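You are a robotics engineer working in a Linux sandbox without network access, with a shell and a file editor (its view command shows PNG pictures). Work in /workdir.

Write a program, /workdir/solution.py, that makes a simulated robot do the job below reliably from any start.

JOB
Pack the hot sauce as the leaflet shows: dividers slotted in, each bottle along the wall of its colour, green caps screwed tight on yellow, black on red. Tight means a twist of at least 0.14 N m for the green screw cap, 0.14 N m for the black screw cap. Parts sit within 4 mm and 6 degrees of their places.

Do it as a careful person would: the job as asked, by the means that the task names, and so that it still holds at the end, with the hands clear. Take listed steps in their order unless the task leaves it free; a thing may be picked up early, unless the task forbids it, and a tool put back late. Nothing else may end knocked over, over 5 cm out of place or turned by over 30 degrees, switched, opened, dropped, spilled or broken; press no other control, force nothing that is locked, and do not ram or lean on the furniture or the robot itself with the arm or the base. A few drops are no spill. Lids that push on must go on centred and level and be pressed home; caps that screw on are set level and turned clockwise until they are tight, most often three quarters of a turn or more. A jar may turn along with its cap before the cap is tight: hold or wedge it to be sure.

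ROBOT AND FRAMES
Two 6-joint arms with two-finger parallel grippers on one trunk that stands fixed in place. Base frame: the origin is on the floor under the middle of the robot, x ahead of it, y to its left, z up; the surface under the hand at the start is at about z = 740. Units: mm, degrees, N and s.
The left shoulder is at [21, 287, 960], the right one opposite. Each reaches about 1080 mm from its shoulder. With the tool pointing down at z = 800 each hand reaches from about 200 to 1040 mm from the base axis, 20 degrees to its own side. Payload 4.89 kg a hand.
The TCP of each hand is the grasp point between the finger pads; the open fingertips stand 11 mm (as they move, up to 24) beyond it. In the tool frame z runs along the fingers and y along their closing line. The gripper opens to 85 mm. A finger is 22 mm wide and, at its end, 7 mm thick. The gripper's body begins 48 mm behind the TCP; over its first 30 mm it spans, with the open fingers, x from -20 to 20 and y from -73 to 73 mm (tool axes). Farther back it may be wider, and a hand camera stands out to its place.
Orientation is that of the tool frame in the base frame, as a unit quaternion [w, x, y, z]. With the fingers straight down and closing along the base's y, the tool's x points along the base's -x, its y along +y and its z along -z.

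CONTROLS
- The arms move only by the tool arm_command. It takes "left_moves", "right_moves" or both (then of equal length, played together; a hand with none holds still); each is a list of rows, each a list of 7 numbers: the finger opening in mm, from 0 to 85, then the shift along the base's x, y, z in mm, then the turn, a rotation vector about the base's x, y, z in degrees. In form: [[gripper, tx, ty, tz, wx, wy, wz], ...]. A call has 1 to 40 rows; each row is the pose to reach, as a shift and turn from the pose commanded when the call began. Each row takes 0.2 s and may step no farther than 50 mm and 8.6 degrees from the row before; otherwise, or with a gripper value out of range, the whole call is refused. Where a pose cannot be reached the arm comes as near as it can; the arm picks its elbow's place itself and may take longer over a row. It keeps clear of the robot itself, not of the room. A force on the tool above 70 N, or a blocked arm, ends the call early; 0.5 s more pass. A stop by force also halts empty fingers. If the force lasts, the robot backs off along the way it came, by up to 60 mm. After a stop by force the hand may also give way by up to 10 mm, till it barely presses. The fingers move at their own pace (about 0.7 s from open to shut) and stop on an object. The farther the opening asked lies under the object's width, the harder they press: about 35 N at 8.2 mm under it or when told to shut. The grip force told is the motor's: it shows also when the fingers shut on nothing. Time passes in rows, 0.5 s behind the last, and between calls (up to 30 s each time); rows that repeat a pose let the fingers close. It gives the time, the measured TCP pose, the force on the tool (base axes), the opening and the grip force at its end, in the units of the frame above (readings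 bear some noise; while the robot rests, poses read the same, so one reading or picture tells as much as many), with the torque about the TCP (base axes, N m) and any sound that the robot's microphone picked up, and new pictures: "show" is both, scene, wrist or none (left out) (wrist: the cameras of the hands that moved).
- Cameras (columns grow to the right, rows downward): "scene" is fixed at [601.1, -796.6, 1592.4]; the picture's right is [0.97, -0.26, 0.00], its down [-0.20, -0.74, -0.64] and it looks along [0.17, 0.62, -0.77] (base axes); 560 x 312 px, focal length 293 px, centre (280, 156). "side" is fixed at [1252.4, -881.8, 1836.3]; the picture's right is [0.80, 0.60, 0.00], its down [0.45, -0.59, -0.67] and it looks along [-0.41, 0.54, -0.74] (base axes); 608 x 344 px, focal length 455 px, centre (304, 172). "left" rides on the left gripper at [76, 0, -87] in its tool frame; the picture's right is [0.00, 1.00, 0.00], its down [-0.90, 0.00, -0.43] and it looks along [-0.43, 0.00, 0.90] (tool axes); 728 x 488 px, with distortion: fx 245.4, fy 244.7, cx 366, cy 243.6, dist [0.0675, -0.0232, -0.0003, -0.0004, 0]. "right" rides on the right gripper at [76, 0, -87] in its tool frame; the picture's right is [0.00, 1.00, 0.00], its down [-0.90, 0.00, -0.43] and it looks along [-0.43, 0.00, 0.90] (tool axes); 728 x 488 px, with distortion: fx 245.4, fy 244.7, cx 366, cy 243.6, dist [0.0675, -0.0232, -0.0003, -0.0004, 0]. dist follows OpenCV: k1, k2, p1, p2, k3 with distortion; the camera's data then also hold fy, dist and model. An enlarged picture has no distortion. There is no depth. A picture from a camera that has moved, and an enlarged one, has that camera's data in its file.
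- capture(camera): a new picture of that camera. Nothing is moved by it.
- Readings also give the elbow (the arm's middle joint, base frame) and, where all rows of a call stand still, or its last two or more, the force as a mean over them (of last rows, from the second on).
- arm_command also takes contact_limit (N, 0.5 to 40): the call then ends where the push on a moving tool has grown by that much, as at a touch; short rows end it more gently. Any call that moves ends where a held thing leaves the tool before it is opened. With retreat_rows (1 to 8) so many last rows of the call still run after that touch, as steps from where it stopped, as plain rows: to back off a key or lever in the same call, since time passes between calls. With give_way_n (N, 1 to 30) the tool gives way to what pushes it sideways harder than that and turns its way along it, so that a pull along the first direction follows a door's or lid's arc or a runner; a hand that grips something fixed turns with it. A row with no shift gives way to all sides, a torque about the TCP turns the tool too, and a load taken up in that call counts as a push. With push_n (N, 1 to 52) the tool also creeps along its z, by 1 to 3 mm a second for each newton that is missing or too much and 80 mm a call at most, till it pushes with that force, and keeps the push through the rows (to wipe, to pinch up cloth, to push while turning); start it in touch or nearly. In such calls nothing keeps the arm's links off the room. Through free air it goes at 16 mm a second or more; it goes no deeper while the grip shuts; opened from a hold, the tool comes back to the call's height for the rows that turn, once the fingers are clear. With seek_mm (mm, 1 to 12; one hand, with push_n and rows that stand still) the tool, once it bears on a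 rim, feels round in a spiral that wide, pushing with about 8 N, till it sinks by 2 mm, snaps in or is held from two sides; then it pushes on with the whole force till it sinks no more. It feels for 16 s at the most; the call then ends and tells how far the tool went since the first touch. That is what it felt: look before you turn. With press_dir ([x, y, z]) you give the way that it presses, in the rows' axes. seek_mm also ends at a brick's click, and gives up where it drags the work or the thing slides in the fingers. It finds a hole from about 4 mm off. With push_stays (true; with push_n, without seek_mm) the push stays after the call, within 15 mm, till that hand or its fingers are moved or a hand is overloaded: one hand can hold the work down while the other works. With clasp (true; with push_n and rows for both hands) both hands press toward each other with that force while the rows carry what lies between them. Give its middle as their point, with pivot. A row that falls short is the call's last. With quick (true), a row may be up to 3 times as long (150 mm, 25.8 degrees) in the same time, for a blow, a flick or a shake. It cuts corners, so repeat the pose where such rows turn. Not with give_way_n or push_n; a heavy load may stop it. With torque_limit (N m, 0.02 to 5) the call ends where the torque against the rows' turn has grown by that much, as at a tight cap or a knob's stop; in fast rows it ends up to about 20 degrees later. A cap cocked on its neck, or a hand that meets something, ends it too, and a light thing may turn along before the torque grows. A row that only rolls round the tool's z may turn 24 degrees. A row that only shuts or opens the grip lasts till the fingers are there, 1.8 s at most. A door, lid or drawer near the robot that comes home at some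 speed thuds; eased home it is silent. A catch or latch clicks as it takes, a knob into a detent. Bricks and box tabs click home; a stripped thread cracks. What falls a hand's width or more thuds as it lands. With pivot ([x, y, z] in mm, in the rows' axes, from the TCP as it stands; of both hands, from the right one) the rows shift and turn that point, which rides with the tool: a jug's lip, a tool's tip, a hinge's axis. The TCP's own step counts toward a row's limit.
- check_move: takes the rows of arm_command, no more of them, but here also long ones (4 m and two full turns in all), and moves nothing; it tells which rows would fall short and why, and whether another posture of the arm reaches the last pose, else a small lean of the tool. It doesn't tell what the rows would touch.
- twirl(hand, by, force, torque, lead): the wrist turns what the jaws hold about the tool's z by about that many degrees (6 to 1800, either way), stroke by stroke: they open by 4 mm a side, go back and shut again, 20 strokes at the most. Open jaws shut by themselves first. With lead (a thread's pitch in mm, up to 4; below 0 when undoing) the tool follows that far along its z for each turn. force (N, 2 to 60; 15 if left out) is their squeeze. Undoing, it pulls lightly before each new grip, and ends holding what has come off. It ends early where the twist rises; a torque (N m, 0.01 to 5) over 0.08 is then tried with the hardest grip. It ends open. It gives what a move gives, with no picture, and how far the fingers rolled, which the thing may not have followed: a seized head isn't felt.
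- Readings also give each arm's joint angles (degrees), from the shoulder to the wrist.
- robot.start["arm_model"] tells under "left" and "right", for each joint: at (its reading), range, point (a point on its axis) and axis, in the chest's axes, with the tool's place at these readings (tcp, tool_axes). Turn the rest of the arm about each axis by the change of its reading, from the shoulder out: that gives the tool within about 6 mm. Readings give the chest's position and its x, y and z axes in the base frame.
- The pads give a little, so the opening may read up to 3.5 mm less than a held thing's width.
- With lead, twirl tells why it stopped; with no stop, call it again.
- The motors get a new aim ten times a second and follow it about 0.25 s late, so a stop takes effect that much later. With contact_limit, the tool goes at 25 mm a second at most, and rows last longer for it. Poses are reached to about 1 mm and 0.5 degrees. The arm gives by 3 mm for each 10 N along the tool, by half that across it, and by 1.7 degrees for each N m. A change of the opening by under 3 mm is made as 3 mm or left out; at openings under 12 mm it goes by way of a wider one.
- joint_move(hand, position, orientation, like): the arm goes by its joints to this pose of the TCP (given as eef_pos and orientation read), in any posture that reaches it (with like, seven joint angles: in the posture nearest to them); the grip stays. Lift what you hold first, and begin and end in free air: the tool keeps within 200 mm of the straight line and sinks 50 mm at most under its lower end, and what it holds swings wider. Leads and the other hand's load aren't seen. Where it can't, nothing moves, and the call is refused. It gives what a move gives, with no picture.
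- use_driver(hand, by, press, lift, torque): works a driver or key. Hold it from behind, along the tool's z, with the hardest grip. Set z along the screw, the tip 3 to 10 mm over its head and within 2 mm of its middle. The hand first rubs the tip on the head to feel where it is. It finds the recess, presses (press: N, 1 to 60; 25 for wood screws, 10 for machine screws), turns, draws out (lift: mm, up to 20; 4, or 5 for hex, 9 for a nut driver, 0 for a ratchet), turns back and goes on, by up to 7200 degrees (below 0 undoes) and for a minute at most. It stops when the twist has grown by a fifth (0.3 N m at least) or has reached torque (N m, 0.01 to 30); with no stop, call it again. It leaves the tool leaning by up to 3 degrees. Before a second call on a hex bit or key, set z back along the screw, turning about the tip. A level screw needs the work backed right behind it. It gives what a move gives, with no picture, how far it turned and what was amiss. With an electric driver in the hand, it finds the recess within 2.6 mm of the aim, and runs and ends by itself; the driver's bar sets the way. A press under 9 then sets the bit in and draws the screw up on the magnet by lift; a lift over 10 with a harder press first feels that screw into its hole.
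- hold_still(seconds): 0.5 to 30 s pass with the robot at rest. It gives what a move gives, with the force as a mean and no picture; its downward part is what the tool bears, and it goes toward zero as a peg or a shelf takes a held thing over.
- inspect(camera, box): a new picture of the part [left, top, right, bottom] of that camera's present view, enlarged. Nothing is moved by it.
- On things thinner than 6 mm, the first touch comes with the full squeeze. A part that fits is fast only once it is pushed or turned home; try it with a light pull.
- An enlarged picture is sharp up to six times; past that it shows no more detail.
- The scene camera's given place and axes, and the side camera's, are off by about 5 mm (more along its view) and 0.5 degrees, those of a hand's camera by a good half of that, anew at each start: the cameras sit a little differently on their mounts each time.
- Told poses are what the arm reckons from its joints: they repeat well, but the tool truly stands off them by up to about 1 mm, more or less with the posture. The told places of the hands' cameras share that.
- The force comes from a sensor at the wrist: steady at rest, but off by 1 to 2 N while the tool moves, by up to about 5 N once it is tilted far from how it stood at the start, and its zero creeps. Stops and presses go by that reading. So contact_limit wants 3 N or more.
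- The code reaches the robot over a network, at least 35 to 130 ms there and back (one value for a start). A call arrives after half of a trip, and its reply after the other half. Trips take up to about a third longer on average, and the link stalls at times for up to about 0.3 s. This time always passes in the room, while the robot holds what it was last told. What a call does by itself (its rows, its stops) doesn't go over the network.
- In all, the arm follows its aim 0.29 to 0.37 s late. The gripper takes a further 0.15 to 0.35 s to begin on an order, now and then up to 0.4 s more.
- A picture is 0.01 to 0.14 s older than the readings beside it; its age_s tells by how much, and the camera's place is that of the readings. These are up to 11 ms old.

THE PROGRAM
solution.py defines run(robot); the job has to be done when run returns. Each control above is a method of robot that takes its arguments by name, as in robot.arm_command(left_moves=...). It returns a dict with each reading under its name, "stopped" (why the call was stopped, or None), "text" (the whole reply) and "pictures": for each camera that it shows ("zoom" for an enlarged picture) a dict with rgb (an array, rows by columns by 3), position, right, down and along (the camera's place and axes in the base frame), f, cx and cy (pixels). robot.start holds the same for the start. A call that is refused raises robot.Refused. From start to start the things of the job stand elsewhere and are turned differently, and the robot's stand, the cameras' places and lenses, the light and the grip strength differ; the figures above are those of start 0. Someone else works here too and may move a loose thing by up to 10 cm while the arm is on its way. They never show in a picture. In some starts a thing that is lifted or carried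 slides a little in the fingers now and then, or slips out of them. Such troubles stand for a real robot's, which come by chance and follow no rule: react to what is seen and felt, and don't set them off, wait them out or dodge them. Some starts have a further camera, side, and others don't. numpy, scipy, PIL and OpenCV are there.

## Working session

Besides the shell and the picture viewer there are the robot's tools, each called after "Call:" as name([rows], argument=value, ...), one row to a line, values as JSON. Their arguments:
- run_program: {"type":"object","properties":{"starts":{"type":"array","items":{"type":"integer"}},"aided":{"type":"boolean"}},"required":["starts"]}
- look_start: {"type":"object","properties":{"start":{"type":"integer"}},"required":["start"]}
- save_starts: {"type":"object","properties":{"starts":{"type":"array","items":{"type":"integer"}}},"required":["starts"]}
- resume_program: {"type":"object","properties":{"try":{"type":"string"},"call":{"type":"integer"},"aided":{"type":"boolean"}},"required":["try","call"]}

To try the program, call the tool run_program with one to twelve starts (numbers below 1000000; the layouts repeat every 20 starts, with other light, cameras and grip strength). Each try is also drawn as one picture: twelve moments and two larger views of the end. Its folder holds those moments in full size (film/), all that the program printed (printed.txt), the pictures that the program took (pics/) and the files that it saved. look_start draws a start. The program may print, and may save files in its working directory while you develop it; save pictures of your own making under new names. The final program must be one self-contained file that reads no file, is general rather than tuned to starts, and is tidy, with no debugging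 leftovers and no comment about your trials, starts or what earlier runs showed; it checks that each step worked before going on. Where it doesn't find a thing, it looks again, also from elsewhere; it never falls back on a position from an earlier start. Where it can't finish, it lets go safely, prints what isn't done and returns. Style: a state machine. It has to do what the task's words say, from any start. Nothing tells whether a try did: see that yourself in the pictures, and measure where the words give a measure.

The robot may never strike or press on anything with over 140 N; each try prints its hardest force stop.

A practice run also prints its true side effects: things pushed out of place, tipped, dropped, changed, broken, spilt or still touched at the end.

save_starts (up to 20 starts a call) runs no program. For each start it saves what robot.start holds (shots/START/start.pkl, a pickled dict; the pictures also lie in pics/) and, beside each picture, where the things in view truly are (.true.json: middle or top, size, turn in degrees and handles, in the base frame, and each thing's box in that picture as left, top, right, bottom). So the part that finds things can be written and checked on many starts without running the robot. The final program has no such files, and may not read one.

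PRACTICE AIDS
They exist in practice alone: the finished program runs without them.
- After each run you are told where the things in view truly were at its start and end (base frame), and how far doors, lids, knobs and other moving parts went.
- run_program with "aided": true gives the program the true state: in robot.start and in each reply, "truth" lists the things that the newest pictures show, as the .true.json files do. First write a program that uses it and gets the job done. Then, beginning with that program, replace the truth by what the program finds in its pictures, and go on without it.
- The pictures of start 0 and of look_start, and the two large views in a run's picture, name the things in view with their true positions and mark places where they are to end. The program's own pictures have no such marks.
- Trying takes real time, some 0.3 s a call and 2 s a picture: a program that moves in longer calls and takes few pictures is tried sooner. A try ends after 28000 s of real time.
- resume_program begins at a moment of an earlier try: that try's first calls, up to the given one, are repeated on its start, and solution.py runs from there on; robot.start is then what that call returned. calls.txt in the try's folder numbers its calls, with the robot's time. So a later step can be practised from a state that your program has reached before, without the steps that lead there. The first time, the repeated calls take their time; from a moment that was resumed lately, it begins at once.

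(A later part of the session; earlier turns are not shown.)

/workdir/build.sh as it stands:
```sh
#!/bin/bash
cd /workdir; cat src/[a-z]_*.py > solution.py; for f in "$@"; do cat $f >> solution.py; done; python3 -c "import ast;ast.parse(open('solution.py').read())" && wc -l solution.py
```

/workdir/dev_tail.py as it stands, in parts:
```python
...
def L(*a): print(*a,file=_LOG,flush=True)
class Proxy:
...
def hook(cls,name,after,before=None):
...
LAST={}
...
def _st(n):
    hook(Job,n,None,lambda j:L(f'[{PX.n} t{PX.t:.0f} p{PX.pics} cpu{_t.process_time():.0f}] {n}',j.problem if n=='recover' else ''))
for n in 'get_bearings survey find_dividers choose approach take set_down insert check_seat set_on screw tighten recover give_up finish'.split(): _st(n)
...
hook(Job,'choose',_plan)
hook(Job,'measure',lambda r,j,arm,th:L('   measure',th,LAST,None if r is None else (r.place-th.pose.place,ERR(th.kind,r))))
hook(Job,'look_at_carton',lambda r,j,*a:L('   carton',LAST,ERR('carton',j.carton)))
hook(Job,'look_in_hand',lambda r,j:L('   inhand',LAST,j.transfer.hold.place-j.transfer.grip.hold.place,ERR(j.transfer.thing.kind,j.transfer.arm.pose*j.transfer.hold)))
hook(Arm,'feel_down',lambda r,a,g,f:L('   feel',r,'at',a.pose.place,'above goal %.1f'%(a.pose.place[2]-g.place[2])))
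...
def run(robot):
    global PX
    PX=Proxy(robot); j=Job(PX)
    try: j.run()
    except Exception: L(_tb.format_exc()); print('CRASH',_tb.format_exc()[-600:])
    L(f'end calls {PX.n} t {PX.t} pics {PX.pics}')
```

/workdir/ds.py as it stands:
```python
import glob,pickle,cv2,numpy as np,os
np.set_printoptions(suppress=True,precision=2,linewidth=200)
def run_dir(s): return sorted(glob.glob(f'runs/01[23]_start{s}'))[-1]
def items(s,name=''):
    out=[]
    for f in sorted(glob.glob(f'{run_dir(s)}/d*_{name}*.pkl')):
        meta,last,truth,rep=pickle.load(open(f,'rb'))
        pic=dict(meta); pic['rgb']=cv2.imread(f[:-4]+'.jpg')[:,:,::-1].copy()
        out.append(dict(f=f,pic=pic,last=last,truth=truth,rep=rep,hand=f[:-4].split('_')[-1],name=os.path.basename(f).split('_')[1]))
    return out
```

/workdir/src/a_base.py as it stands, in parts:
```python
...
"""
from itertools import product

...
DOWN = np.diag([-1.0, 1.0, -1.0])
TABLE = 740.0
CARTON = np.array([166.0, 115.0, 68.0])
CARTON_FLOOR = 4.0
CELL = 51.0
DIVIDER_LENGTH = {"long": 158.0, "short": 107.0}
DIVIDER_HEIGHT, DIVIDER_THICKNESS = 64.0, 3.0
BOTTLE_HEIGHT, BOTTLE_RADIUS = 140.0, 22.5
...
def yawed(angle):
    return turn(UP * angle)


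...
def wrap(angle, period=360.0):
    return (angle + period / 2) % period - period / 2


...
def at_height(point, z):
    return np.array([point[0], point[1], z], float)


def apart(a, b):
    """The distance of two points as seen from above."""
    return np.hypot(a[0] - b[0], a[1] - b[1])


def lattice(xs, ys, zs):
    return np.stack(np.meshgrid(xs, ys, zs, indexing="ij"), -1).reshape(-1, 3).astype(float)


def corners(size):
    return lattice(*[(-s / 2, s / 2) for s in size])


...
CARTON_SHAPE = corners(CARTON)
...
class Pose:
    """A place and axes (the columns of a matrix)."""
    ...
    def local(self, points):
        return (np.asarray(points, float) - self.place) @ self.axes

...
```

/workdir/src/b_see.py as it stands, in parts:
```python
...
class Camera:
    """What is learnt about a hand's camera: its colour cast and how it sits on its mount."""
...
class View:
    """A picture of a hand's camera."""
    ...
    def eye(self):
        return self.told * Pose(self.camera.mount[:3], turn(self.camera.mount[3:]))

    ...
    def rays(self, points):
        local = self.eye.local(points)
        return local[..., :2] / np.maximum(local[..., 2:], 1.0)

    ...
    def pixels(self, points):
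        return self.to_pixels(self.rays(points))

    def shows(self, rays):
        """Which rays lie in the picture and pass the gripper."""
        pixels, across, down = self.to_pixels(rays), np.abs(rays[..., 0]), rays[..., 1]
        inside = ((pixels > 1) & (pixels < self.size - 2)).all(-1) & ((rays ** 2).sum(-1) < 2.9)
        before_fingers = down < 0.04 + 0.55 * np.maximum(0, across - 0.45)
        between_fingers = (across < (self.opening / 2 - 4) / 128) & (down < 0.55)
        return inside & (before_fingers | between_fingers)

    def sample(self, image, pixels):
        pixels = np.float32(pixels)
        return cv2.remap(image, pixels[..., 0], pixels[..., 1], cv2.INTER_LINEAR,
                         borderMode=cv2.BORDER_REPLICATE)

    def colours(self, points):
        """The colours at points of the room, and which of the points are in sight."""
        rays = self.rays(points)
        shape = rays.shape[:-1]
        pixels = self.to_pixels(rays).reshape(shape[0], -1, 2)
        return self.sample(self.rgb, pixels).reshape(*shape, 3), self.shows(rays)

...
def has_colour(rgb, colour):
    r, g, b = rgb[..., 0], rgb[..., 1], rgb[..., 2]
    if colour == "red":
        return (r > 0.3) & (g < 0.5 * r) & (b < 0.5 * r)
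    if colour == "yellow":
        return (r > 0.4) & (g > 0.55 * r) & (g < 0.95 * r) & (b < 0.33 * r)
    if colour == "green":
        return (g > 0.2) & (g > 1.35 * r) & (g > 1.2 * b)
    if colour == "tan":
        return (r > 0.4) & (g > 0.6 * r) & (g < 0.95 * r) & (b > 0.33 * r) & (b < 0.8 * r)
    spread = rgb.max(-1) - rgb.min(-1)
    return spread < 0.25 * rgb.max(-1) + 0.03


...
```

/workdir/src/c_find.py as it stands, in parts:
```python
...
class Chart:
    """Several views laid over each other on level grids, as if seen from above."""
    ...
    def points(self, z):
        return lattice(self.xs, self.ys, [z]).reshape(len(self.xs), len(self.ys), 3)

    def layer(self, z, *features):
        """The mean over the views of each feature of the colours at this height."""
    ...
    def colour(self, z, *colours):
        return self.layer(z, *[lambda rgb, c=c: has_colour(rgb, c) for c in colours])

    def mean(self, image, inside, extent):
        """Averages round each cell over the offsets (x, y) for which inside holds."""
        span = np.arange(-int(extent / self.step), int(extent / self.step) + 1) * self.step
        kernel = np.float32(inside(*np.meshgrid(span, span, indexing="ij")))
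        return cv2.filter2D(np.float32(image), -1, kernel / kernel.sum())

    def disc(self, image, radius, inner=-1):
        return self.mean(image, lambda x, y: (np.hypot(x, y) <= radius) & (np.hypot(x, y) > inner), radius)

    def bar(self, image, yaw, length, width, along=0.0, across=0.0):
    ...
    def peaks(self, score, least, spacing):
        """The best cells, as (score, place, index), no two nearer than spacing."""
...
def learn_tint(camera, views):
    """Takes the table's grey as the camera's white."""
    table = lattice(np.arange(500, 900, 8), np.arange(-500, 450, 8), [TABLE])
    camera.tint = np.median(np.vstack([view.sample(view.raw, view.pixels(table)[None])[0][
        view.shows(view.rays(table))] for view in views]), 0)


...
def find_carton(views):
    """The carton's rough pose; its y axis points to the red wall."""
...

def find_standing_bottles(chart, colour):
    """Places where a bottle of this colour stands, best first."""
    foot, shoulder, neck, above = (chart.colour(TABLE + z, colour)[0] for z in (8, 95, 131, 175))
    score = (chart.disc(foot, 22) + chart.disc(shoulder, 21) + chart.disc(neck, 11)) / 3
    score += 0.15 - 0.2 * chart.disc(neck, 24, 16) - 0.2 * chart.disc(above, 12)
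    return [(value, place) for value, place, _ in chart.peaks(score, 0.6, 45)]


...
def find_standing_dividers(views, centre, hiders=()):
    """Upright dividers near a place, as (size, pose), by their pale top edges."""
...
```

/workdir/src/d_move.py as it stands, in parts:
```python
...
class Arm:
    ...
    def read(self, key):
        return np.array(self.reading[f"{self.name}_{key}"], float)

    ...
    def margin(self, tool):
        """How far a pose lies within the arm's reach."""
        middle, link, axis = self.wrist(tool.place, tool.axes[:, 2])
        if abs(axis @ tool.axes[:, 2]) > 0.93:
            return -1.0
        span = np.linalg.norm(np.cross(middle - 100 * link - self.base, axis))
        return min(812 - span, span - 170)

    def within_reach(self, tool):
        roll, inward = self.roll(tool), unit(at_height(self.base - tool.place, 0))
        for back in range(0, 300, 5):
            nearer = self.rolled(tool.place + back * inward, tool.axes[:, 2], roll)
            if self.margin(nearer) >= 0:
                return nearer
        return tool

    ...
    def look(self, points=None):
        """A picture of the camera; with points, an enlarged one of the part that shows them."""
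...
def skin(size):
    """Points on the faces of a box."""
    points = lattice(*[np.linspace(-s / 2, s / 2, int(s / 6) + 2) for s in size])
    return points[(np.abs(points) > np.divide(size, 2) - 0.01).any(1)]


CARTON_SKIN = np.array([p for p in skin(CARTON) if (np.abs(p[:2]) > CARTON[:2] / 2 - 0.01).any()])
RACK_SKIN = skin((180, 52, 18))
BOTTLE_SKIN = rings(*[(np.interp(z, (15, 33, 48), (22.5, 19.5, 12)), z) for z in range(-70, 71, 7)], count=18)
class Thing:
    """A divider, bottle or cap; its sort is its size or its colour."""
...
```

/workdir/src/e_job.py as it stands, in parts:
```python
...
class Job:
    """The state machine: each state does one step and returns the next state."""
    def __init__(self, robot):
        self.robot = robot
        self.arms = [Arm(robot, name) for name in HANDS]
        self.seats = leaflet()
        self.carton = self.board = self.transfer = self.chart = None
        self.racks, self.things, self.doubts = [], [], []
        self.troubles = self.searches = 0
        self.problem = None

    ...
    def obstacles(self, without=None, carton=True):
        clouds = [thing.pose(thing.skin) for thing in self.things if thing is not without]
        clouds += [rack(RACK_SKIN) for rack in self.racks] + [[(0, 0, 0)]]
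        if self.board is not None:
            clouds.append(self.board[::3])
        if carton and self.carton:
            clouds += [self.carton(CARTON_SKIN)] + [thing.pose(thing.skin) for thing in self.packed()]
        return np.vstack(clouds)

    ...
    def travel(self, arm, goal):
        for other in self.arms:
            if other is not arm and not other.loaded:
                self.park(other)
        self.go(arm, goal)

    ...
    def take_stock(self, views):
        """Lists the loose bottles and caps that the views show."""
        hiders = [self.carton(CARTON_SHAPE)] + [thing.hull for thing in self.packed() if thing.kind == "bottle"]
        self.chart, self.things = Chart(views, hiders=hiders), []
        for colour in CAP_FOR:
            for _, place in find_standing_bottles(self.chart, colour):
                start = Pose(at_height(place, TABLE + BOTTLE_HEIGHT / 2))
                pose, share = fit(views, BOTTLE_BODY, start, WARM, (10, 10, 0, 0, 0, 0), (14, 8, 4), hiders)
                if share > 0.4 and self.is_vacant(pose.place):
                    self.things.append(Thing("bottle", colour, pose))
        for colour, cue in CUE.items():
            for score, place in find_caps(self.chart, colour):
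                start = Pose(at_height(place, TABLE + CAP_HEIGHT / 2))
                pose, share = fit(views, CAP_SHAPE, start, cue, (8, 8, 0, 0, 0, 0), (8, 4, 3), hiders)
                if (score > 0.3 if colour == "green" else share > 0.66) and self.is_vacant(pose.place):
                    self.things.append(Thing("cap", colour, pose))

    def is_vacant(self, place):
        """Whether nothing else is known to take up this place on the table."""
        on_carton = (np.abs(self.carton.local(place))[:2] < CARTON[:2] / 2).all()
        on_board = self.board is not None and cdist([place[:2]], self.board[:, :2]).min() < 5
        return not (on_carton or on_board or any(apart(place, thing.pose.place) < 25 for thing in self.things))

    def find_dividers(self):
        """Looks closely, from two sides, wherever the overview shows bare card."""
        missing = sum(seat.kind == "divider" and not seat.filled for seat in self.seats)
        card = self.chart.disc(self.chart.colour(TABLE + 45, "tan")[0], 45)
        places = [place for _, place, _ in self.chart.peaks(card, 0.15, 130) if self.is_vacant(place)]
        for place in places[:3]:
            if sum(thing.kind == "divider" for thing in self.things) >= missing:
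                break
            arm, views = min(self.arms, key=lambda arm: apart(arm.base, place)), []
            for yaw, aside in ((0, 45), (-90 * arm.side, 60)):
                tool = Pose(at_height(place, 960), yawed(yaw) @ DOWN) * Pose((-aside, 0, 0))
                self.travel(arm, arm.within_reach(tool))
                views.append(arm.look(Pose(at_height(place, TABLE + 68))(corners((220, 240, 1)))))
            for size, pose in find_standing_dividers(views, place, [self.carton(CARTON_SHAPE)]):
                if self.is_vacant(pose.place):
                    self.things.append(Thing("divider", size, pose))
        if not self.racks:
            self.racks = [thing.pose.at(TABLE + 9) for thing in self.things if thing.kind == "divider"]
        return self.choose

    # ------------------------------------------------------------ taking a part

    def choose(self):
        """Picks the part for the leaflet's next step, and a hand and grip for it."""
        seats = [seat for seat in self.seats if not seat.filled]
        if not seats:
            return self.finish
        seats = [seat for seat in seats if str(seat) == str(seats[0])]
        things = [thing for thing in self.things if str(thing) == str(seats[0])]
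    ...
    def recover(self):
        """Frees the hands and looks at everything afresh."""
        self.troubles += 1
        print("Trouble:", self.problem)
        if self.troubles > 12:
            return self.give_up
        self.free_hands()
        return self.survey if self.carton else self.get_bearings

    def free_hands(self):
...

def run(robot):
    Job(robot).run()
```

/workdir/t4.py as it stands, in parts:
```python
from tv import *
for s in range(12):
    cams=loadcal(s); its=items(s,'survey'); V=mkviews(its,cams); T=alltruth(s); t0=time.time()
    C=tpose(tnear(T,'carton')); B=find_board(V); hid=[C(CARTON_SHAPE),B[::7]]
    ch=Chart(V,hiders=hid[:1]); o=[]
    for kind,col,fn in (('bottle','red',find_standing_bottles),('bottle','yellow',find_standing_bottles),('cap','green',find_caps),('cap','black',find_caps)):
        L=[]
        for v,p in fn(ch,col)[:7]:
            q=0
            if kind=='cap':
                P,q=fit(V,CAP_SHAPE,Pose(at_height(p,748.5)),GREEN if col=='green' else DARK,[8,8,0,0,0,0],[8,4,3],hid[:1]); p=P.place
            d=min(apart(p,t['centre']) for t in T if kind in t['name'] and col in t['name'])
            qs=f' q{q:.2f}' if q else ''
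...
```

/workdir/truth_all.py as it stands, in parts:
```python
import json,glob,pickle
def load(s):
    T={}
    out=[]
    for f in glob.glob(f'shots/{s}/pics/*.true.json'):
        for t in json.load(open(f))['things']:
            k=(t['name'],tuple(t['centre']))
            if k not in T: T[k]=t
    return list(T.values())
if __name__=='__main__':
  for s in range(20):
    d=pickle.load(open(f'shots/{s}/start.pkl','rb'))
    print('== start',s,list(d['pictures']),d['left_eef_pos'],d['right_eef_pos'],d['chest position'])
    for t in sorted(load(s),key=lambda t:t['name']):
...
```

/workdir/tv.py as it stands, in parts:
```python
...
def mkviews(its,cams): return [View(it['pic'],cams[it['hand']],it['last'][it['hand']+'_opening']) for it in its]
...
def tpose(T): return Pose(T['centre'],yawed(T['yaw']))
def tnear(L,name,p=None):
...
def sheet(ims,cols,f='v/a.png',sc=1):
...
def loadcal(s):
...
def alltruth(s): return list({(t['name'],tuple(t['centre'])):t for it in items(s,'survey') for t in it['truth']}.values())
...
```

```bash
cd /workdir && cat runs/014_start0/pics/028_zoom.json | tr -d ' \n' | cut -c1-500; echo; cat > t10.py <<'EOF'
from tv import *
ims=[]
for s in (0,3,7,11):
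    cams=loadcal(s); V=mkviews(items(s,'survey'),cams); ch=Chart(V,step=3.5)
    rgb=ch.layer(790,*[lambda c,k=k:c[...,k] for k in (2,1,0)]).transpose(1,2,0)
    tan=ch.colour(790,'tan')[0]; grey=ch.colour(740,'grey')[0]
    f=lambda a:np.uint8(np.clip(a[::-1,::-1],0,255))
    ims+=[f(rgb*150),f(tan*255),f(grey*255)]
sheet(ims,3)
EOF
python3 t10.py
```

```text
{"position":[744.4,-41.4,1045.9],"right":[0.8464,-0.5326,0.0025],"down":[-0.4818,-0.7636,0.4299],"along":[-0.227,-0.365,-0.9028],"f":450.1,"cx":341.7,"cy":429.4,"age_s":0.099}
```

View /workdir/v/a.png

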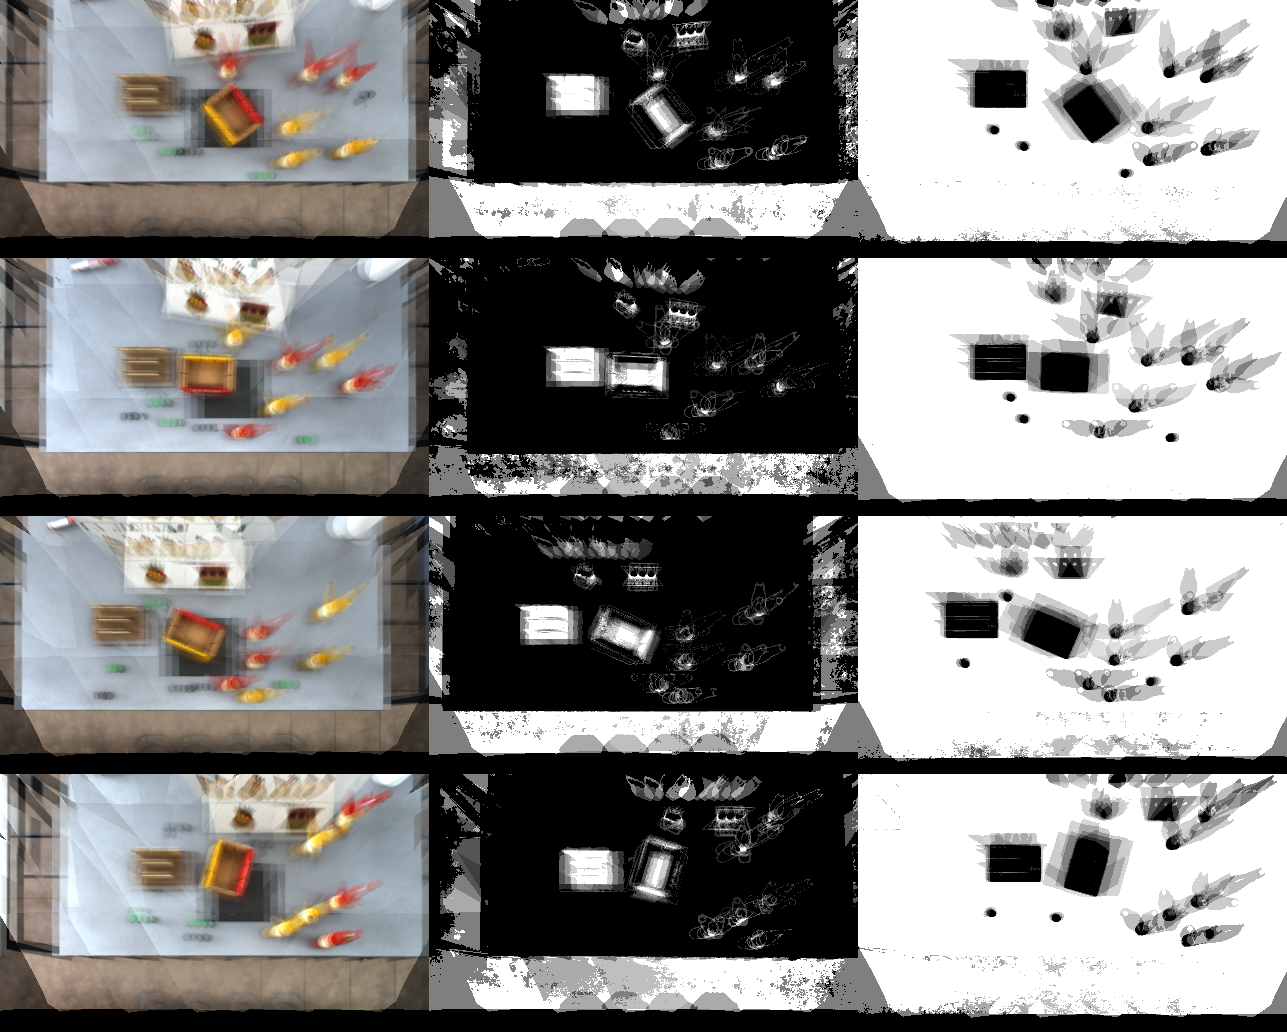

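```bash
cd /workdir && python3 - <<'EOF'
def sub(p,a,b,n=1):
    s=open(p).read(); assert s.count(a)>=1,(p,a); open(p,'w').write(s.replace(a,b) if n==0 else s.replace(a,b,n))
open('ed.py','w').write('''def sub(p,a,b,n=1):
    p='/workdir/'+p; s=open(p).read(); assert s.count(a)>=1,(p,a); assert n==0 or s.count(a)==1,('many',p,a); open(p,'w').write(s.replace(a,b))
def between(p,a,b,new):
    p='/workdir/'+p; s=open(p).read(); i=s.index(a); j=s.index(b,i+1) if b else len(s); open(p,'w').write(s[:i]+new+s[j:])
''')
from ed import *
sub('src/b_see.py','''    spread = rgb.max(-1) - rgb.min(-1)
    return spread < 0.25 * rgb.max(-1) + 0.03
''','''    brightest = rgb.max(-1)
    if colour == "table":
        return (rgb.min(-1) > 0.82 * brightest) & (brightest > 0.6) & (brightest < 1.4)
    return rgb.min(-1) > 0.75 * brightest - 0.03
''')
sub('src/a_base.py','CELL = 51.0\n','CELL = 51.0\nRACK = np.array([178.0, 130.0, 18.0])\n')
sub('src/c_find.py','def find_standing_bottles','''def find_table(chart):
    """The outline of the table's top, as a polygon."""
    bare = chart.disc(chart.colour(TABLE, "table")[0], 20) > 0.85
    labels = ndimage.label(bare)[0]
    largest = labels == np.bincount(labels[bare], minlength=2).argmax()
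    return cv2.convexHull(np.float32(chart.points(0)[largest][:, :2]))


def find_racks(chart):
    """Poses of rack-sized tan oblongs, best first."""
    tan = chart.colour(TABLE + RACK[2], "tan")[0]
    length, width = RACK[:2] - 6
    scores = np.array([2 * chart.bar(tan, yaw, length, width) - 1.4 * chart.bar(tan, yaw, length + 24, width + 24)
                       for yaw in range(0, 180, 5)])
    return [Pose(at_height(place, TABLE + RACK[2] / 2), yawed(5 * scores[:, index[0], index[1]].argmax()))
            for _, place, index in chart.peaks(scores.max(0), 0.55, 150)]


def find_standing_bottles''')
sub('src/d_move.py','RACK_SKIN = skin((180, 52, 18))','RACK_SKIN = skin(RACK)')
sub('src/d_move.py','        return min(812 - span, span - 170)','        return min(812 - span, span - 170, tool.place[0] - 290, middle[0] - 230)')
EOF
cat > t10.py <<'EOF'
from tv import *
for s in range(12):
    cams=loadcal(s); V=mkviews(items(s,'survey'),cams); T=alltruth(s); C=tpose(tnear(T,'carton')); ch=Chart(V,hiders=[C(CARTON_SHAPE)]); t0=time.time()
    tb=find_table(ch); D=np.mean([t['centre'] for t in T if 'divider' in t['name']],0)
    R=[r for r in find_racks(ch) if cv2.pointPolygonTest(tb,tuple(r.place[:2]),True)>0]
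    print(s,tb[:,0].min(0),tb[:,0].max(0),[(r.place[:2]-D[:2],round(r.yaw)) for r in R],'min edge',round(min(cv2.pointPolygonTest(tb,tuple(t['centre'][:2]),True) for t in T)),round(time.time()-t0,1))
EOF
python3 t10.py
```

```text
0 [ 510. -750.] [1127.5  360. ] [(array([-2.5, -2.5]), 90)] min edge 12 1.3
1 [ 415. -690.] [1127.5  272.5] [] min edge -233 1.1
2 [ 457.5 -690. ] [1127.5  690. ] [(array([-2.5, -2.5]), 90)] min edge 67 1.1
3 [ 460. -750.] [1127.5  145. ] [] min edge -202 1.1
4 [ 465.  -647.5] [1127.5  185. ] [] min edge -296 1.1
5 [ 410. -750.] [1127.5  585. ] [(array([-2.5, -2.5]), 90)] min edge -51 1.1
6 [ 485. -750.] [1035.   45.] [] min edge -380 1.1
7 [ 460.  -642.5] [1127.5  652.5] [] min edge -269 1.1
8 [ 460. -750.] [1127.5  230. ] [] min edge -260 1.1
9 [ 360. -690.] [1127.5  -47.5] [] min edge -483 1.1
10 [ 385. -640.] [1085.   307.5] [] min edge -298 1.1
11 [ 505. -750.] [1127.5  130. ] [] min edge -206 1.1
```

```bash
cd /workdir && cat > t10.py <<'EOF'
from tv import *
np.set_printoptions(precision=2)
for s in (0,6,9):
    cams=loadcal(s); V=mkviews(items(s,'survey'),cams); print(s,cams['left'].tint,cams['right'].tint)
    for v in V[:8:3]+V[1:2]:
        o=[]
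        for x,y in((530,560),(530,-40),(750,-620),(950,520),(300,0)):
            c,ok=v.colours(lattice(np.arange(x-20,x+20,4),np.arange(y-20,y+20,4),[740])); o.append(np.median(c[ok],0) if ok.any() else '-')
        print('  ',v.eye.place.round(),*o)
EOF
python3 t10.py
```

```text
0 [120.84 114.24 104.07] [128.79 119.28 112.65]
   [ 442.  328. 1216.] [1.11 1.17 1.25] [1.22 1.28 1.37] - [1.05 1.1  1.19] [0.67 0.57 0.48]
   [ 444. -378. 1214.] - [1.22 1.29 1.34] - [1.38 1.47 1.54] [0.55 0.46 0.4 ]
   [ 685.  329. 1198.] - - - [1.02 1.07 1.16] -
   [ 444. -138. 1214.] - [1.18 1.24 1.29] [1.03 1.1  1.15] [1.28 1.35 1.42] [0.34 0.33 0.33]
6 [102.56  94.35  83.79] [101.61  80.73  64.84]
   [ 444.  330. 1214.] [1.19 1.26 1.31] [0.28 0.29 0.28] - [0.91 0.96 1.  ] [0.93 0.83 0.69]
   [ 446. -383. 1215.] - [0.28 0.28 0.26] - [1.45 1.62 1.75] [0.69 0.6  0.52]
   [ 688.  330. 1197.] - - - [1.02 1.08 1.14] -
   [ 446. -143. 1215.] - [0.24 0.23 0.22] [0.83 0.93 0.98] [1.18 1.31 1.43] [0.33 0.33 0.32]
9 [117.33 107.74  94.17] [115.34 100.81  90.57]
   [ 446.  329. 1216.] [1.22 1.29 1.41] [0.58 0.37 0.28] - [0.95 1.   1.1 ] [0.66 0.57 0.5 ]
   [ 445. -381. 1216.] - [0.78 0.47 0.27] - [1.41 1.5  1.58] [0.72 0.61 0.53]
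   [ 690.  329. 1200.] - - - [0.97 1.03 1.12] -
   [ 445. -141. 1216.] - [0.8  0.5  0.25] [1.   1.08 1.14] [1.28 1.37 1.44] [0.41 0.38 0.37]
```

```bash
cd /workdir && python3 - <<'EOF'
from ed import *
between('src/c_find.py','def learn_tint','def find_board','''def learn_tint(camera, views):
    """Takes the table's grey, which is the commonest colour in sight, as the camera's white."""
    table = lattice(np.arange(480, 900, 8), np.arange(-620, 620, 8), [TABLE])
    rgb = np.vstack([view.sample(view.raw, view.pixels(table)[None])[0][view.shows(view.rays(table))]
                     for view in views]) + 1.0
    hues = np.log(rgb[:, [0, 2]] / rgb[:, [1]])
    alike = cdist(hues[::len(hues) // 300], hues) < 0.04
    camera.tint = np.median(rgb[alike[alike.sum(1).argmax()]], 0)


''')
EOF
cat > t10.py <<'EOF'
from tv import *
np.set_printoptions(precision=2)
c=pickle.load(open('calib.pkl','rb'))
for s in range(12):
    cams=loadcal(s); V=mkviews(items(s,'survey'),cams)
    for cam in cams.values(): learn_tint(cam,[v for v in V if v.camera is cam])
    c[s]=(cams['left'].mount,cams['right'].mount,cams['left'].tint,cams['right'].tint)
    T=alltruth(s); C=tpose(tnear(T,'carton')); ch=Chart(V,hiders=[C(CARTON_SHAPE)]); t0=time.time()
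    tb=find_table(ch); D=np.mean([t['centre'] for t in T if 'divider' in t['name']],0)
    R=[r for r in find_racks(ch) if cv2.pointPolygonTest(tb,tuple(r.place[:2]),True)>0]; F=find_carton(V)
    print(s,cams['right'].tint,tb[:,0].min(0),tb[:,0].max(0),[(r.place[:2]-D[:2],round(r.yaw)) for r in R],'min edge',round(min(cv2.pointPolygonTest(tb,tuple(t['centre'][:2]),True) for t in T)),F.place[:2]-C.place[:2],round(wrap(F.yaw-C.yaw)))
pickle.dump(c,open('calib.pkl','wb'))
EOF
python3 t10.py; python3 t4.py | cut -c1-420
```

```text
0 [138. 134. 131.] [ 510. -750.] [1127.5  637.5] [(array([-2.5, -5. ]), 90)] min edge 12 [1. 1.] -2
1 [120. 118. 112.] [ 412.5 -685. ] [1127.5  325. ] [(array([-2.5, -2.5]), 90)] min edge 8 [-2.  0.] 3
2 [166. 176. 187.] [ 462.5 -687.5] [1127.5  687.5] [(array([-2.5, -5. ]), 90)] min edge 64 [-1.  1.] 1
3 [144. 142. 135.] [ 462.5 -735. ] [1127.5  637.5] [(array([-2.5, -5. ]), 90)] min edge 38 [0. 1.] -2
4 [129. 133. 143.] [ 462.5 -637.5] [1127.5  550. ] [(array([-2.5, -5. ]), 90)] min edge 34 [0. 1.] 0
5 [131. 122. 110.] [ 412.5 -750. ] [1127.5  585. ] [(array([-2.5, -5. ]), 90)] min edge 58 [ 1. -2.] -2
6 [114.  99.  84.] [ 362.5 -735. ] [1030.   -27.5] [] min edge -440 [ 0. -1.] -1
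7 [148. 149. 140.] [ 462.5 -637.5] [1127.5  747.5] [(array([-2.5, -5. ]), 90)] min edge 37 [-2.  0.] -2
8 [157. 152. 143.] [ 462.5 -735. ] [1127.5  642.5] [(array([-2.5, -5. ]), 90)] min edge 48 [-1.  1.] 0
9 [119. 110. 103.] [ 362.5 -685. ] [1127.5  -50. ] [] min edge -484 [ 2. -1.] 1
10 [139. 128. 120.] [ 362.5 -637.5] [1127.5  622.5] [] min edge -262 [0. 0.] 0
11 [135. 129. 123.] [ 510. -750.] [1127.5 -155. ] [] min edge -485 [-1. -4.] 1
0 red 0.89/7 0.86/4 0.78/4 yellow 0.81/12 0.73/7 0.70/9 green 0.96/0 q0.75 0.95/1 q0.78 0.94/1 q0.75 black 0.90/0 q0.99 0.83/1 q1.00 [0.82 518,-757 q0.33] 0.82/1 q0.90 [0.76 649,-33 q0.21] [0.72 817,-97 q0.20] [0.71 727,-165 q0.26]
1 red 0.88/6 0.75/5 0.74/3 yellow 0.81/6 0.78/5 0.66/13 green 0.96/1 q0.86 0.96/1 q0.92 0.95/1 q0.88 black 0.92/0 q1.00 0.85/1 q1.00 0.85/2 q1.00 [0.74 456,-710 q0.53] [0.65 979,706 q0.31] [0.60 720,42 q0.17] [0.60 455,707 q0.56]
2 red 0.80/5 0.77/4 0.72/7 yellow 0.82/8 0.72/6 0.70/10 green 0.97/1 q0.69 0.97/1 q0.72 0.96/0 q0.82 black 0.92/1 q1.00 0.91/1 q0.97 0.90/2 q0.98 [0.75 487,-710 q0.34] [0.73 487,707 q0.32] [0.65 599,-86 q0.30] [0.65 669,115 q0.19]
3 red 0.83/8 0.79/2 0.73/2 yellow 0.81/6 0.75/7 0.74/4 green 0.96/0 q0.72 0.95/1 q0.72 0.95/1 q0.86 black 0.95/0 q1.00 [0.90 487,-757 q0.37] 0.90/0 q0.94 0.88/0 q1.00 [0.75 484,660 q0.32] [0.66 650,65 q0.17] [0.59 768,-164 q0.22]
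4 red 0.81/5 0.75/6 0.73/6 yellow 0.74/3 0.69/7 0.67/5 green 0.97/1 q0.81 0.97/0 q0.74 0.95/1 q0.58 black 0.92/1 q1.00 0.90/1 q0.96 0.84/1 q0.89 [0.73 491,-659 q0.38] [0.70 1068,753 q0.32] [0.67 767,-65 q0.27] [0.64 599,0 q0.20]
5 red 0.87/8 0.81/7 0.77/5 yellow 0.88/9 0.71/6 0.67/1 green 0.97/1 q0.71 0.91/1 q0.77 0.62/1 q0.50 [0.20 1127,-199 q0.02] black 0.92/1 q0.91 0.90/1 q0.90 0.88/0 q0.94 [0.73 549,14 q0.27] [0.73 547,-113 q0.28] [0.70 720,-129 q0.25] [0.66 453,610 q0.49]
6 red 0.85/6 0.76/5 0.76/2 yellow 0.79/12 0.73/2 0.65/13 green 0.95/1 q0.88 0.94/1 q0.81 0.93/1 q0.65 black 0.88/0 q1.00 0.87/1 q1.00 0.86/1 q0.91 [0.79 422,659 q0.53] [0.72 498,60 q0.28] [0.65 670,-67 q0.25] [0.64 662,66 q0.22]
7 red 0.77/3 0.73/0 0.72/1 yellow 0.83/8 0.79/6 0.66/6 green 0.97/1 q0.73 0.96/1 q0.78 0.95/2 q0.79 black 0.91/1 q1.00 0.87/1 q0.91 0.85/3 q0.92 [0.72 484,-658 q0.28] [0.69 677,163 q0.19] [0.69 768,-66 q0.27] [0.68 767,-3 q0.25]
8 red 0.87/8 0.76/7 0.71/1 yellow 0.79/10 0.77/9 0.73/12 green 0.95/1 q0.82 0.95/1 q0.71 0.74/1 q0.63 [0.26 1128,-335 q0.05] [0.26 1127,-111 q0.20] black 0.95/0 q0.96 [0.90 487,-755 q0.31] 0.88/0 q0.88 0.82/0 q0.94 [0.75 485,658 q0.34] [0.75 597,-120 q0.22] [0.72 768,-142 q0.22]
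9 red 0.75/9 0.73/3 0.71/11 yellow 0.77/3 0.72/5 0.70/6 green 0.98/1 q0.71 0.94/1 q0.63 0.93/1 q0.79 black 0.91/2 q1.00 0.90/2 q1.00 0.85/2 q1.00 [0.77 418,-711 q0.53] [0.70 499,-116 q0.31] [0.66 670,-116 q0.33] [0.64 498,115 q0.34]
10 red 0.80/6 0.80/4 0.75/5 yellow 0.74/5 0.70/1 0.63/6 green 0.94/2 q0.82 0.94/1 q0.86 0.92/1 q0.90 black 0.89/1 q1.00 0.87/1 q0.95 0.84/1 q1.00 [0.71 419,-662 q0.46] [0.71 671,49 q0.25] [0.68 567,165 q0.20] [0.65 670,-68 q0.24]
11 red 0.80/10 0.80/8 0.72/7 yellow 0.80/7 0.78/8 0.67/8 green 0.95/1 q0.65 0.82/1 q0.64 0.32/4 q0.24 black 0.90/1 q0.87 0.87/3 q0.76 0.86/1 q0.89 [0.71 714,15 q0.19] [0.60 816,17 q0.53] [0.59 512,610 q0.28] [0.59 814,-216 q0.18]
```

```bash
cd /workdir && python3 - <<'EOF'
from ed import *
between('src/c_find.py','''    bare = chart.disc(chart.colour(TABLE, "table")[0], 20)''','def find_racks','''    bare = chart.disc(chart.colour(TABLE, "table")[0], 20) > 0.85
    return cv2.convexHull(np.float32(chart.points(0)[bare][:, :2]))


''')
sub('src/b_see.py',"(rgb.min(-1) > 0.82 * brightest) & (brightest > 0.6) & (brightest < 1.4)","(rgb.min(-1) > 0.84 * brightest) & (brightest > 0.5)")
EOF
cat > t10.py <<'EOF'
from tv import *
ims=[]
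for s in range(12):
    cams=loadcal(s); V=mkviews(items(s,'survey'),cams)
    T=alltruth(s); C=tpose(tnear(T,'carton')); ch=Chart(V,hiders=[C(CARTON_SHAPE)]); t0=time.time()
    tb=find_table(ch); D=np.mean([t['centre'] for t in T if 'divider' in t['name']],0)
    R=[r for r in find_racks(ch) if cv2.pointPolygonTest(tb,tuple(r.place[:2]),True)>0]
    print(s,tb[:,0].min(0),tb[:,0].max(0),[(r.place[:2]-D[:2],round(r.yaw)) for r in R],'min edge',round(min(cv2.pointPolygonTest(tb,tuple(t['centre'][:2]),True) for t in T)))
    ims.append(np.uint8(ch.colour(740,'table')[0][::-1,::-1]*255))
sheet(ims,4,sc=.5)
EOF
python3 t10.py
```

```text
0 [ 510. -750.] [1127.5  637.5] [(array([-2.5, -5. ]), 90)] min edge 12
1 [ 412.5 -695. ] [1127.5  687.5] [(array([-2.5, -2.5]), 90)] min edge 38
2 [ 462.5 -687.5] [1127.5  685. ] [(array([-2.5, -5. ]), 90)] min edge 64
3 [ 462.5 -737.5] [1127.5  640. ] [(array([-2.5, -5. ]), 90)] min edge 38
4 [ 462.5 -635. ] [1127.5  747.5] [(array([-2.5, -5. ]), 90)] min edge 56
5 [ 412.5 -750. ] [1127.5  585. ] [(array([-2.5, -5. ]), 90)] min edge 57
6 [ 362.5 -750. ] [1127.5  637.5] [(array([-2.5, -2.5]), 90)] min edge 34
7 [ 462.5 -637.5] [1127.5  747.5] [(array([-2.5, -5. ]), 90)] min edge 37
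8 [ 462.5 -735. ] [1127.5  642.5] [(array([-2.5, -5. ]), 90)] min edge 48
9 [ 362.5 -722.5] [1127.5  685. ] [(array([-5., -5.]), 90)] min edge 41
10 [ 362.5 -710. ] [1127.5  747.5] [(array([-7.5, -5. ]), 90)] min edge 32
11 [ 507.5 -750. ] [1127.5  587.5] [(array([-2.5, -5. ]), 90)] min edge 40
```

View /workdir/v/a.png

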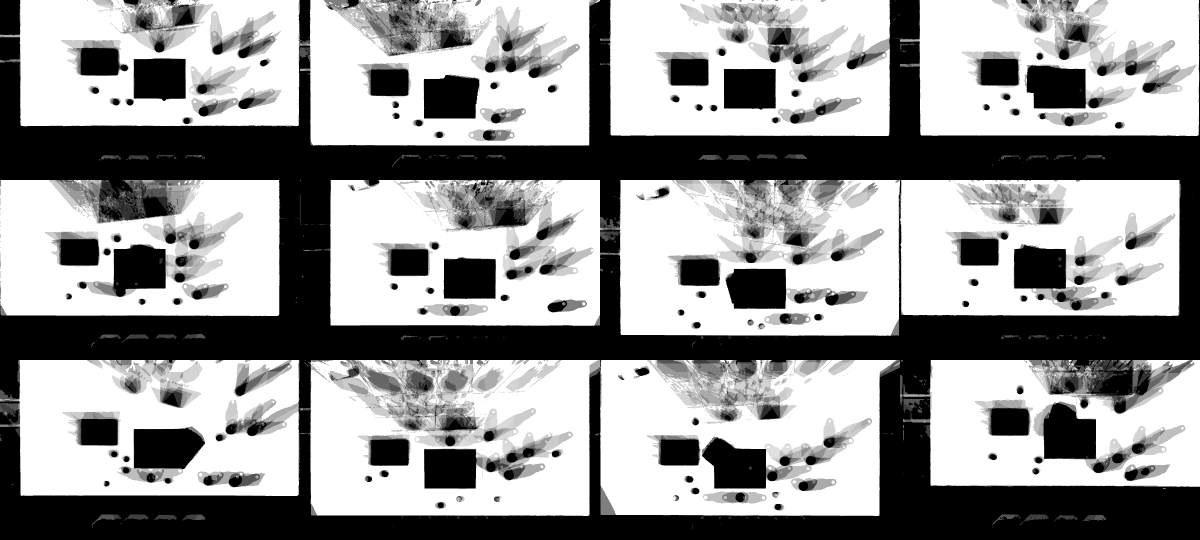

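```bash
cd /workdir && python3 - <<'EOF'
from ed import *
sub('src/e_job.py','''        self.carton = self.board = self.transfer = self.chart = None
        self.racks, self.things, self.doubts = [], [], []''','''        self.table = self.carton = self.board = self.rack = self.transfer = self.chart = None
        self.things, self.doubts = [], []''')
sub('src/e_job.py','''        clouds += [rack(RACK_SKIN) for rack in self.racks] + [[(0, 0, 0)]]
''','''        clouds.append(self.rack(RACK_SKIN) if self.rack else [(0, 0, 0)])
''')
sub('src/e_job.py','''        self.chart, self.things = Chart(views, hiders=hiders), []
''','''        self.chart, self.things = Chart(views, hiders=hiders), []
        self.table = find_table(self.chart)
        self.rack = self.rack or next((rack for rack in find_racks(self.chart) if self.is_vacant(rack.place)), None)
''')
between('src/e_job.py','    def is_vacant','    # ------------------------------------------------------------ taking a part','''    def is_vacant(self, place):
        """Whether this place is on the table, and nothing else is known to take it up."""
        on_table = cv2.pointPolygonTest(self.table, (float(place[0]), float(place[1])), True) > -15
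        on_carton = (np.abs(self.carton.local(place))[:2] < CARTON[:2] / 2).all()
        on_board = self.board is not None and cdist([place[:2]], self.board[:, :2]).min() < 5
        taken = any(apart(place, thing.pose.place) < 25 for thing in self.things)
        return on_table and not (on_carton or on_board or taken)

    def find_dividers(self):
        """Looks closely at the rack, from two sides."""
        if self.rack and any(seat.kind == "divider" and not seat.filled for seat in self.seats):
            place = self.rack.place
            arm, views = min(self.arms, key=lambda arm: apart(arm.base, place)), []
            for yaw in (0, -90 * arm.side):
                tool = Pose(at_height(place, 950), yawed(yaw) @ DOWN) * Pose((-50, 0, 0))
                self.travel(arm, arm.within_reach(tool))
                views.append(arm.look(self.rack(corners(RACK + (50, 50, 100))[1::2])))
            for size, pose in find_standing_dividers(views, place, [self.carton(CARTON_SHAPE)]):
                if self.is_vacant(pose.place):
                    self.things.append(Thing("divider", size, pose))
        return self.choose

''')
sub('src/e_job.py','''        self.free_hands()
        return self.survey if''','''        with suppress(Trouble):
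            self.free_hands()
        return self.survey if''')
sub('src/a_base.py','from itertools import product','from contextlib import suppress\nfrom itertools import product')
sub('dev_tail.py','def run(robot):','''import pickle as _pk
META={}
def _look(v,arm,*a):
    META[PX.n]=dict(hand=arm.name,opening=v.opening,tool=(arm.pose.place,arm.pose.axes),mount=arm.camera.mount.copy(),truth=PX.truth,state=LAST.get('state'),
        carton=None if JOB.carton is None else (JOB.carton.place,JOB.carton.axes))
    L('   pic',PX.n,arm.name,arm.pose.place.round()) if LAST.get('state') not in('get_bearings','survey') else None
hook(Arm,'look',_look)
def run(robot):''')
sub('dev_tail.py',"hook(Job,n,None,lambda j:L(","hook(Job,n,None,lambda j:LAST.update(state=n) or L(")
sub('dev_tail.py',"global PX\n    PX=Proxy(robot); j=Job(PX)","global PX,JOB\n    PX=Proxy(robot); JOB=j=Job(PX)")
sub('dev_tail.py',"    L(f'end calls","    _pk.dump((META,{a.name:(a.camera.mount,a.camera.tint) for a in j.arms}),open('meta.pkl','wb'))\n    L(f'end calls")
s=open('dev_tail.py').read().replace("th,LAST,","th,LAST['q'],").replace("'   carton',LAST,","'   carton',LAST['q'],").replace("'   inhand',LAST,","'   inhand',LAST['q'],"); open('dev_tail.py','w').write(s)
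open('tv.py','a').write('''
import json
class Run:
    def __init__(s,name):
        s.d=sorted(glob.glob(f'/workdir/runs/{name}*'))[-1]; s.meta,c=pickle.load(open(s.d+'/meta.pkl','rb')); s.cams={h:Camera() for h in c}
        for h in c: s.cams[h].mount,s.cams[h].tint=c[h]
    def view(s,n):
        f=glob.glob(f'{s.d}/pics/{n:03d}_*.png')[0]; p=json.load(open(f[:-4]+'.json')); p['rgb']=cv2.imread(f)[:,:,::-1].copy(); m=s.meta[n]
        return View(p,s.cams[m['hand']],m['opening'])
    def tool(s,n): return Pose(*s.meta[n]['tool'])
    def carton(s,n): return Pose(*s.meta[n]['carton'])
    def nums(s,state): return [n for n,m in s.meta.items() if m['state']==state]
''')
EOF
./build.sh dev_tail.py
```

```text
1324 solution.py
```

Call:
run_program(starts=[0], aided=true)

```text
start 0: the program ran to its end; ended at 1228 s after 635 calls; force stops 0; side effects: none; picture: runs/015_start0/film.png
truly, at the start (base frame, mm): sauce carton middle [729.0, -67.0, 777.0], turned -143.0 degrees; long divider middle [857.0, 250.0, 776.0], turned -90.0 degrees; short divider middle [815.0, 250.0, 776.0], turned -90.0 degrees; short divider middle [773.0, 250.0, 776.0], turned -90.0 degrees; yellow sauce bottle middle [604.0, -472.0, 810.0], turned -11.0 degrees; yellow sauce bottle middle [681.0, -263.0, 810.0], turned 41.0 degrees; yellow sauce bottle middle [568.0, -271.0, 810.0], turned -158.0 degrees; red sauce bottle middle [875.0, -340.0, 810.0], turned -100.0 degrees; red sauce bottle middle [887.0, -50.0, 810.0], turned -71.0 degrees; red sauce bottle middle [858.0, -467.0, 810.0], turned -93.0 degrees; green screw cap middle [616.0, 167.0, 748.0], turned -174.0 degrees; green screw cap middle [523.0, -184.0, 748.0], turned -161.0 degrees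; green screw cap middle [674.0, 270.0, 748.0], turned 42.0 degrees; black screw cap middle [787.0, 125.0, 748.0], turned -169.0 degrees; black screw cap middle [812.0, -567.0, 748.0], turned 11.0 degrees; black screw cap middle [616.0, 98.0, 748.0], turned -119.0 degrees
truly, at the end (base frame, mm): sauce carton middle [733.0, -66.0, 777.0], turned -144.0 degrees; long divider middle [734.0, -66.0, 779.0], turned 36.0 degrees; short divider middle [754.0, -51.0, 779.0], turned -54.0 degrees; short divider middle [713.0, -81.0, 779.0], turned -53.0 degrees; yellow sauce bottle middle [677.0, -76.0, 817.0], turned 3.0 degrees; yellow sauce bottle middle [760.0, -13.0, 817.0], turned -45.0 degrees; yellow sauce bottle middle [717.0, -44.0, 817.0], turned -144.0 degrees; red sauce bottle middle [791.0, -56.0, 817.0], turned -117.0 degrees; red sauce bottle middle [707.0, -119.0, 817.0], turned -100.0 degrees; red sauce bottle middle [748.0, -86.0, 817.0], turned -81.0 degrees; green screw cap middle [677.0, -76.0, 882.0], turned 141.0 degrees; green screw cap middle [760.0, -13.0, 882.0], turned 86.0 degrees; green screw cap middle [717.0, -44.0, 882.0], turned 1.0 degrees; black screw cap middle [707.0, -119.0, 882.0], turned -142.0 degrees; black screw cap middle [748.0, -86.0, 882.0], turned 6.0 degrees; black screw cap middle [791.0, -56.0, 882.0], turned 177.0 degrees
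Trouble: the bottle's mouth is not where it was
Trouble: the bottle's mouth is not where it was
Trouble: the bottle's mouth is not where it was
Trouble: the bottle's mouth is not where it was
Trouble: the bottle's mouth is not where it was
Trouble: the bottle's mouth is not where it was
Trouble: the bottle's mouth is not where it was
The hot sauce is packed.
```

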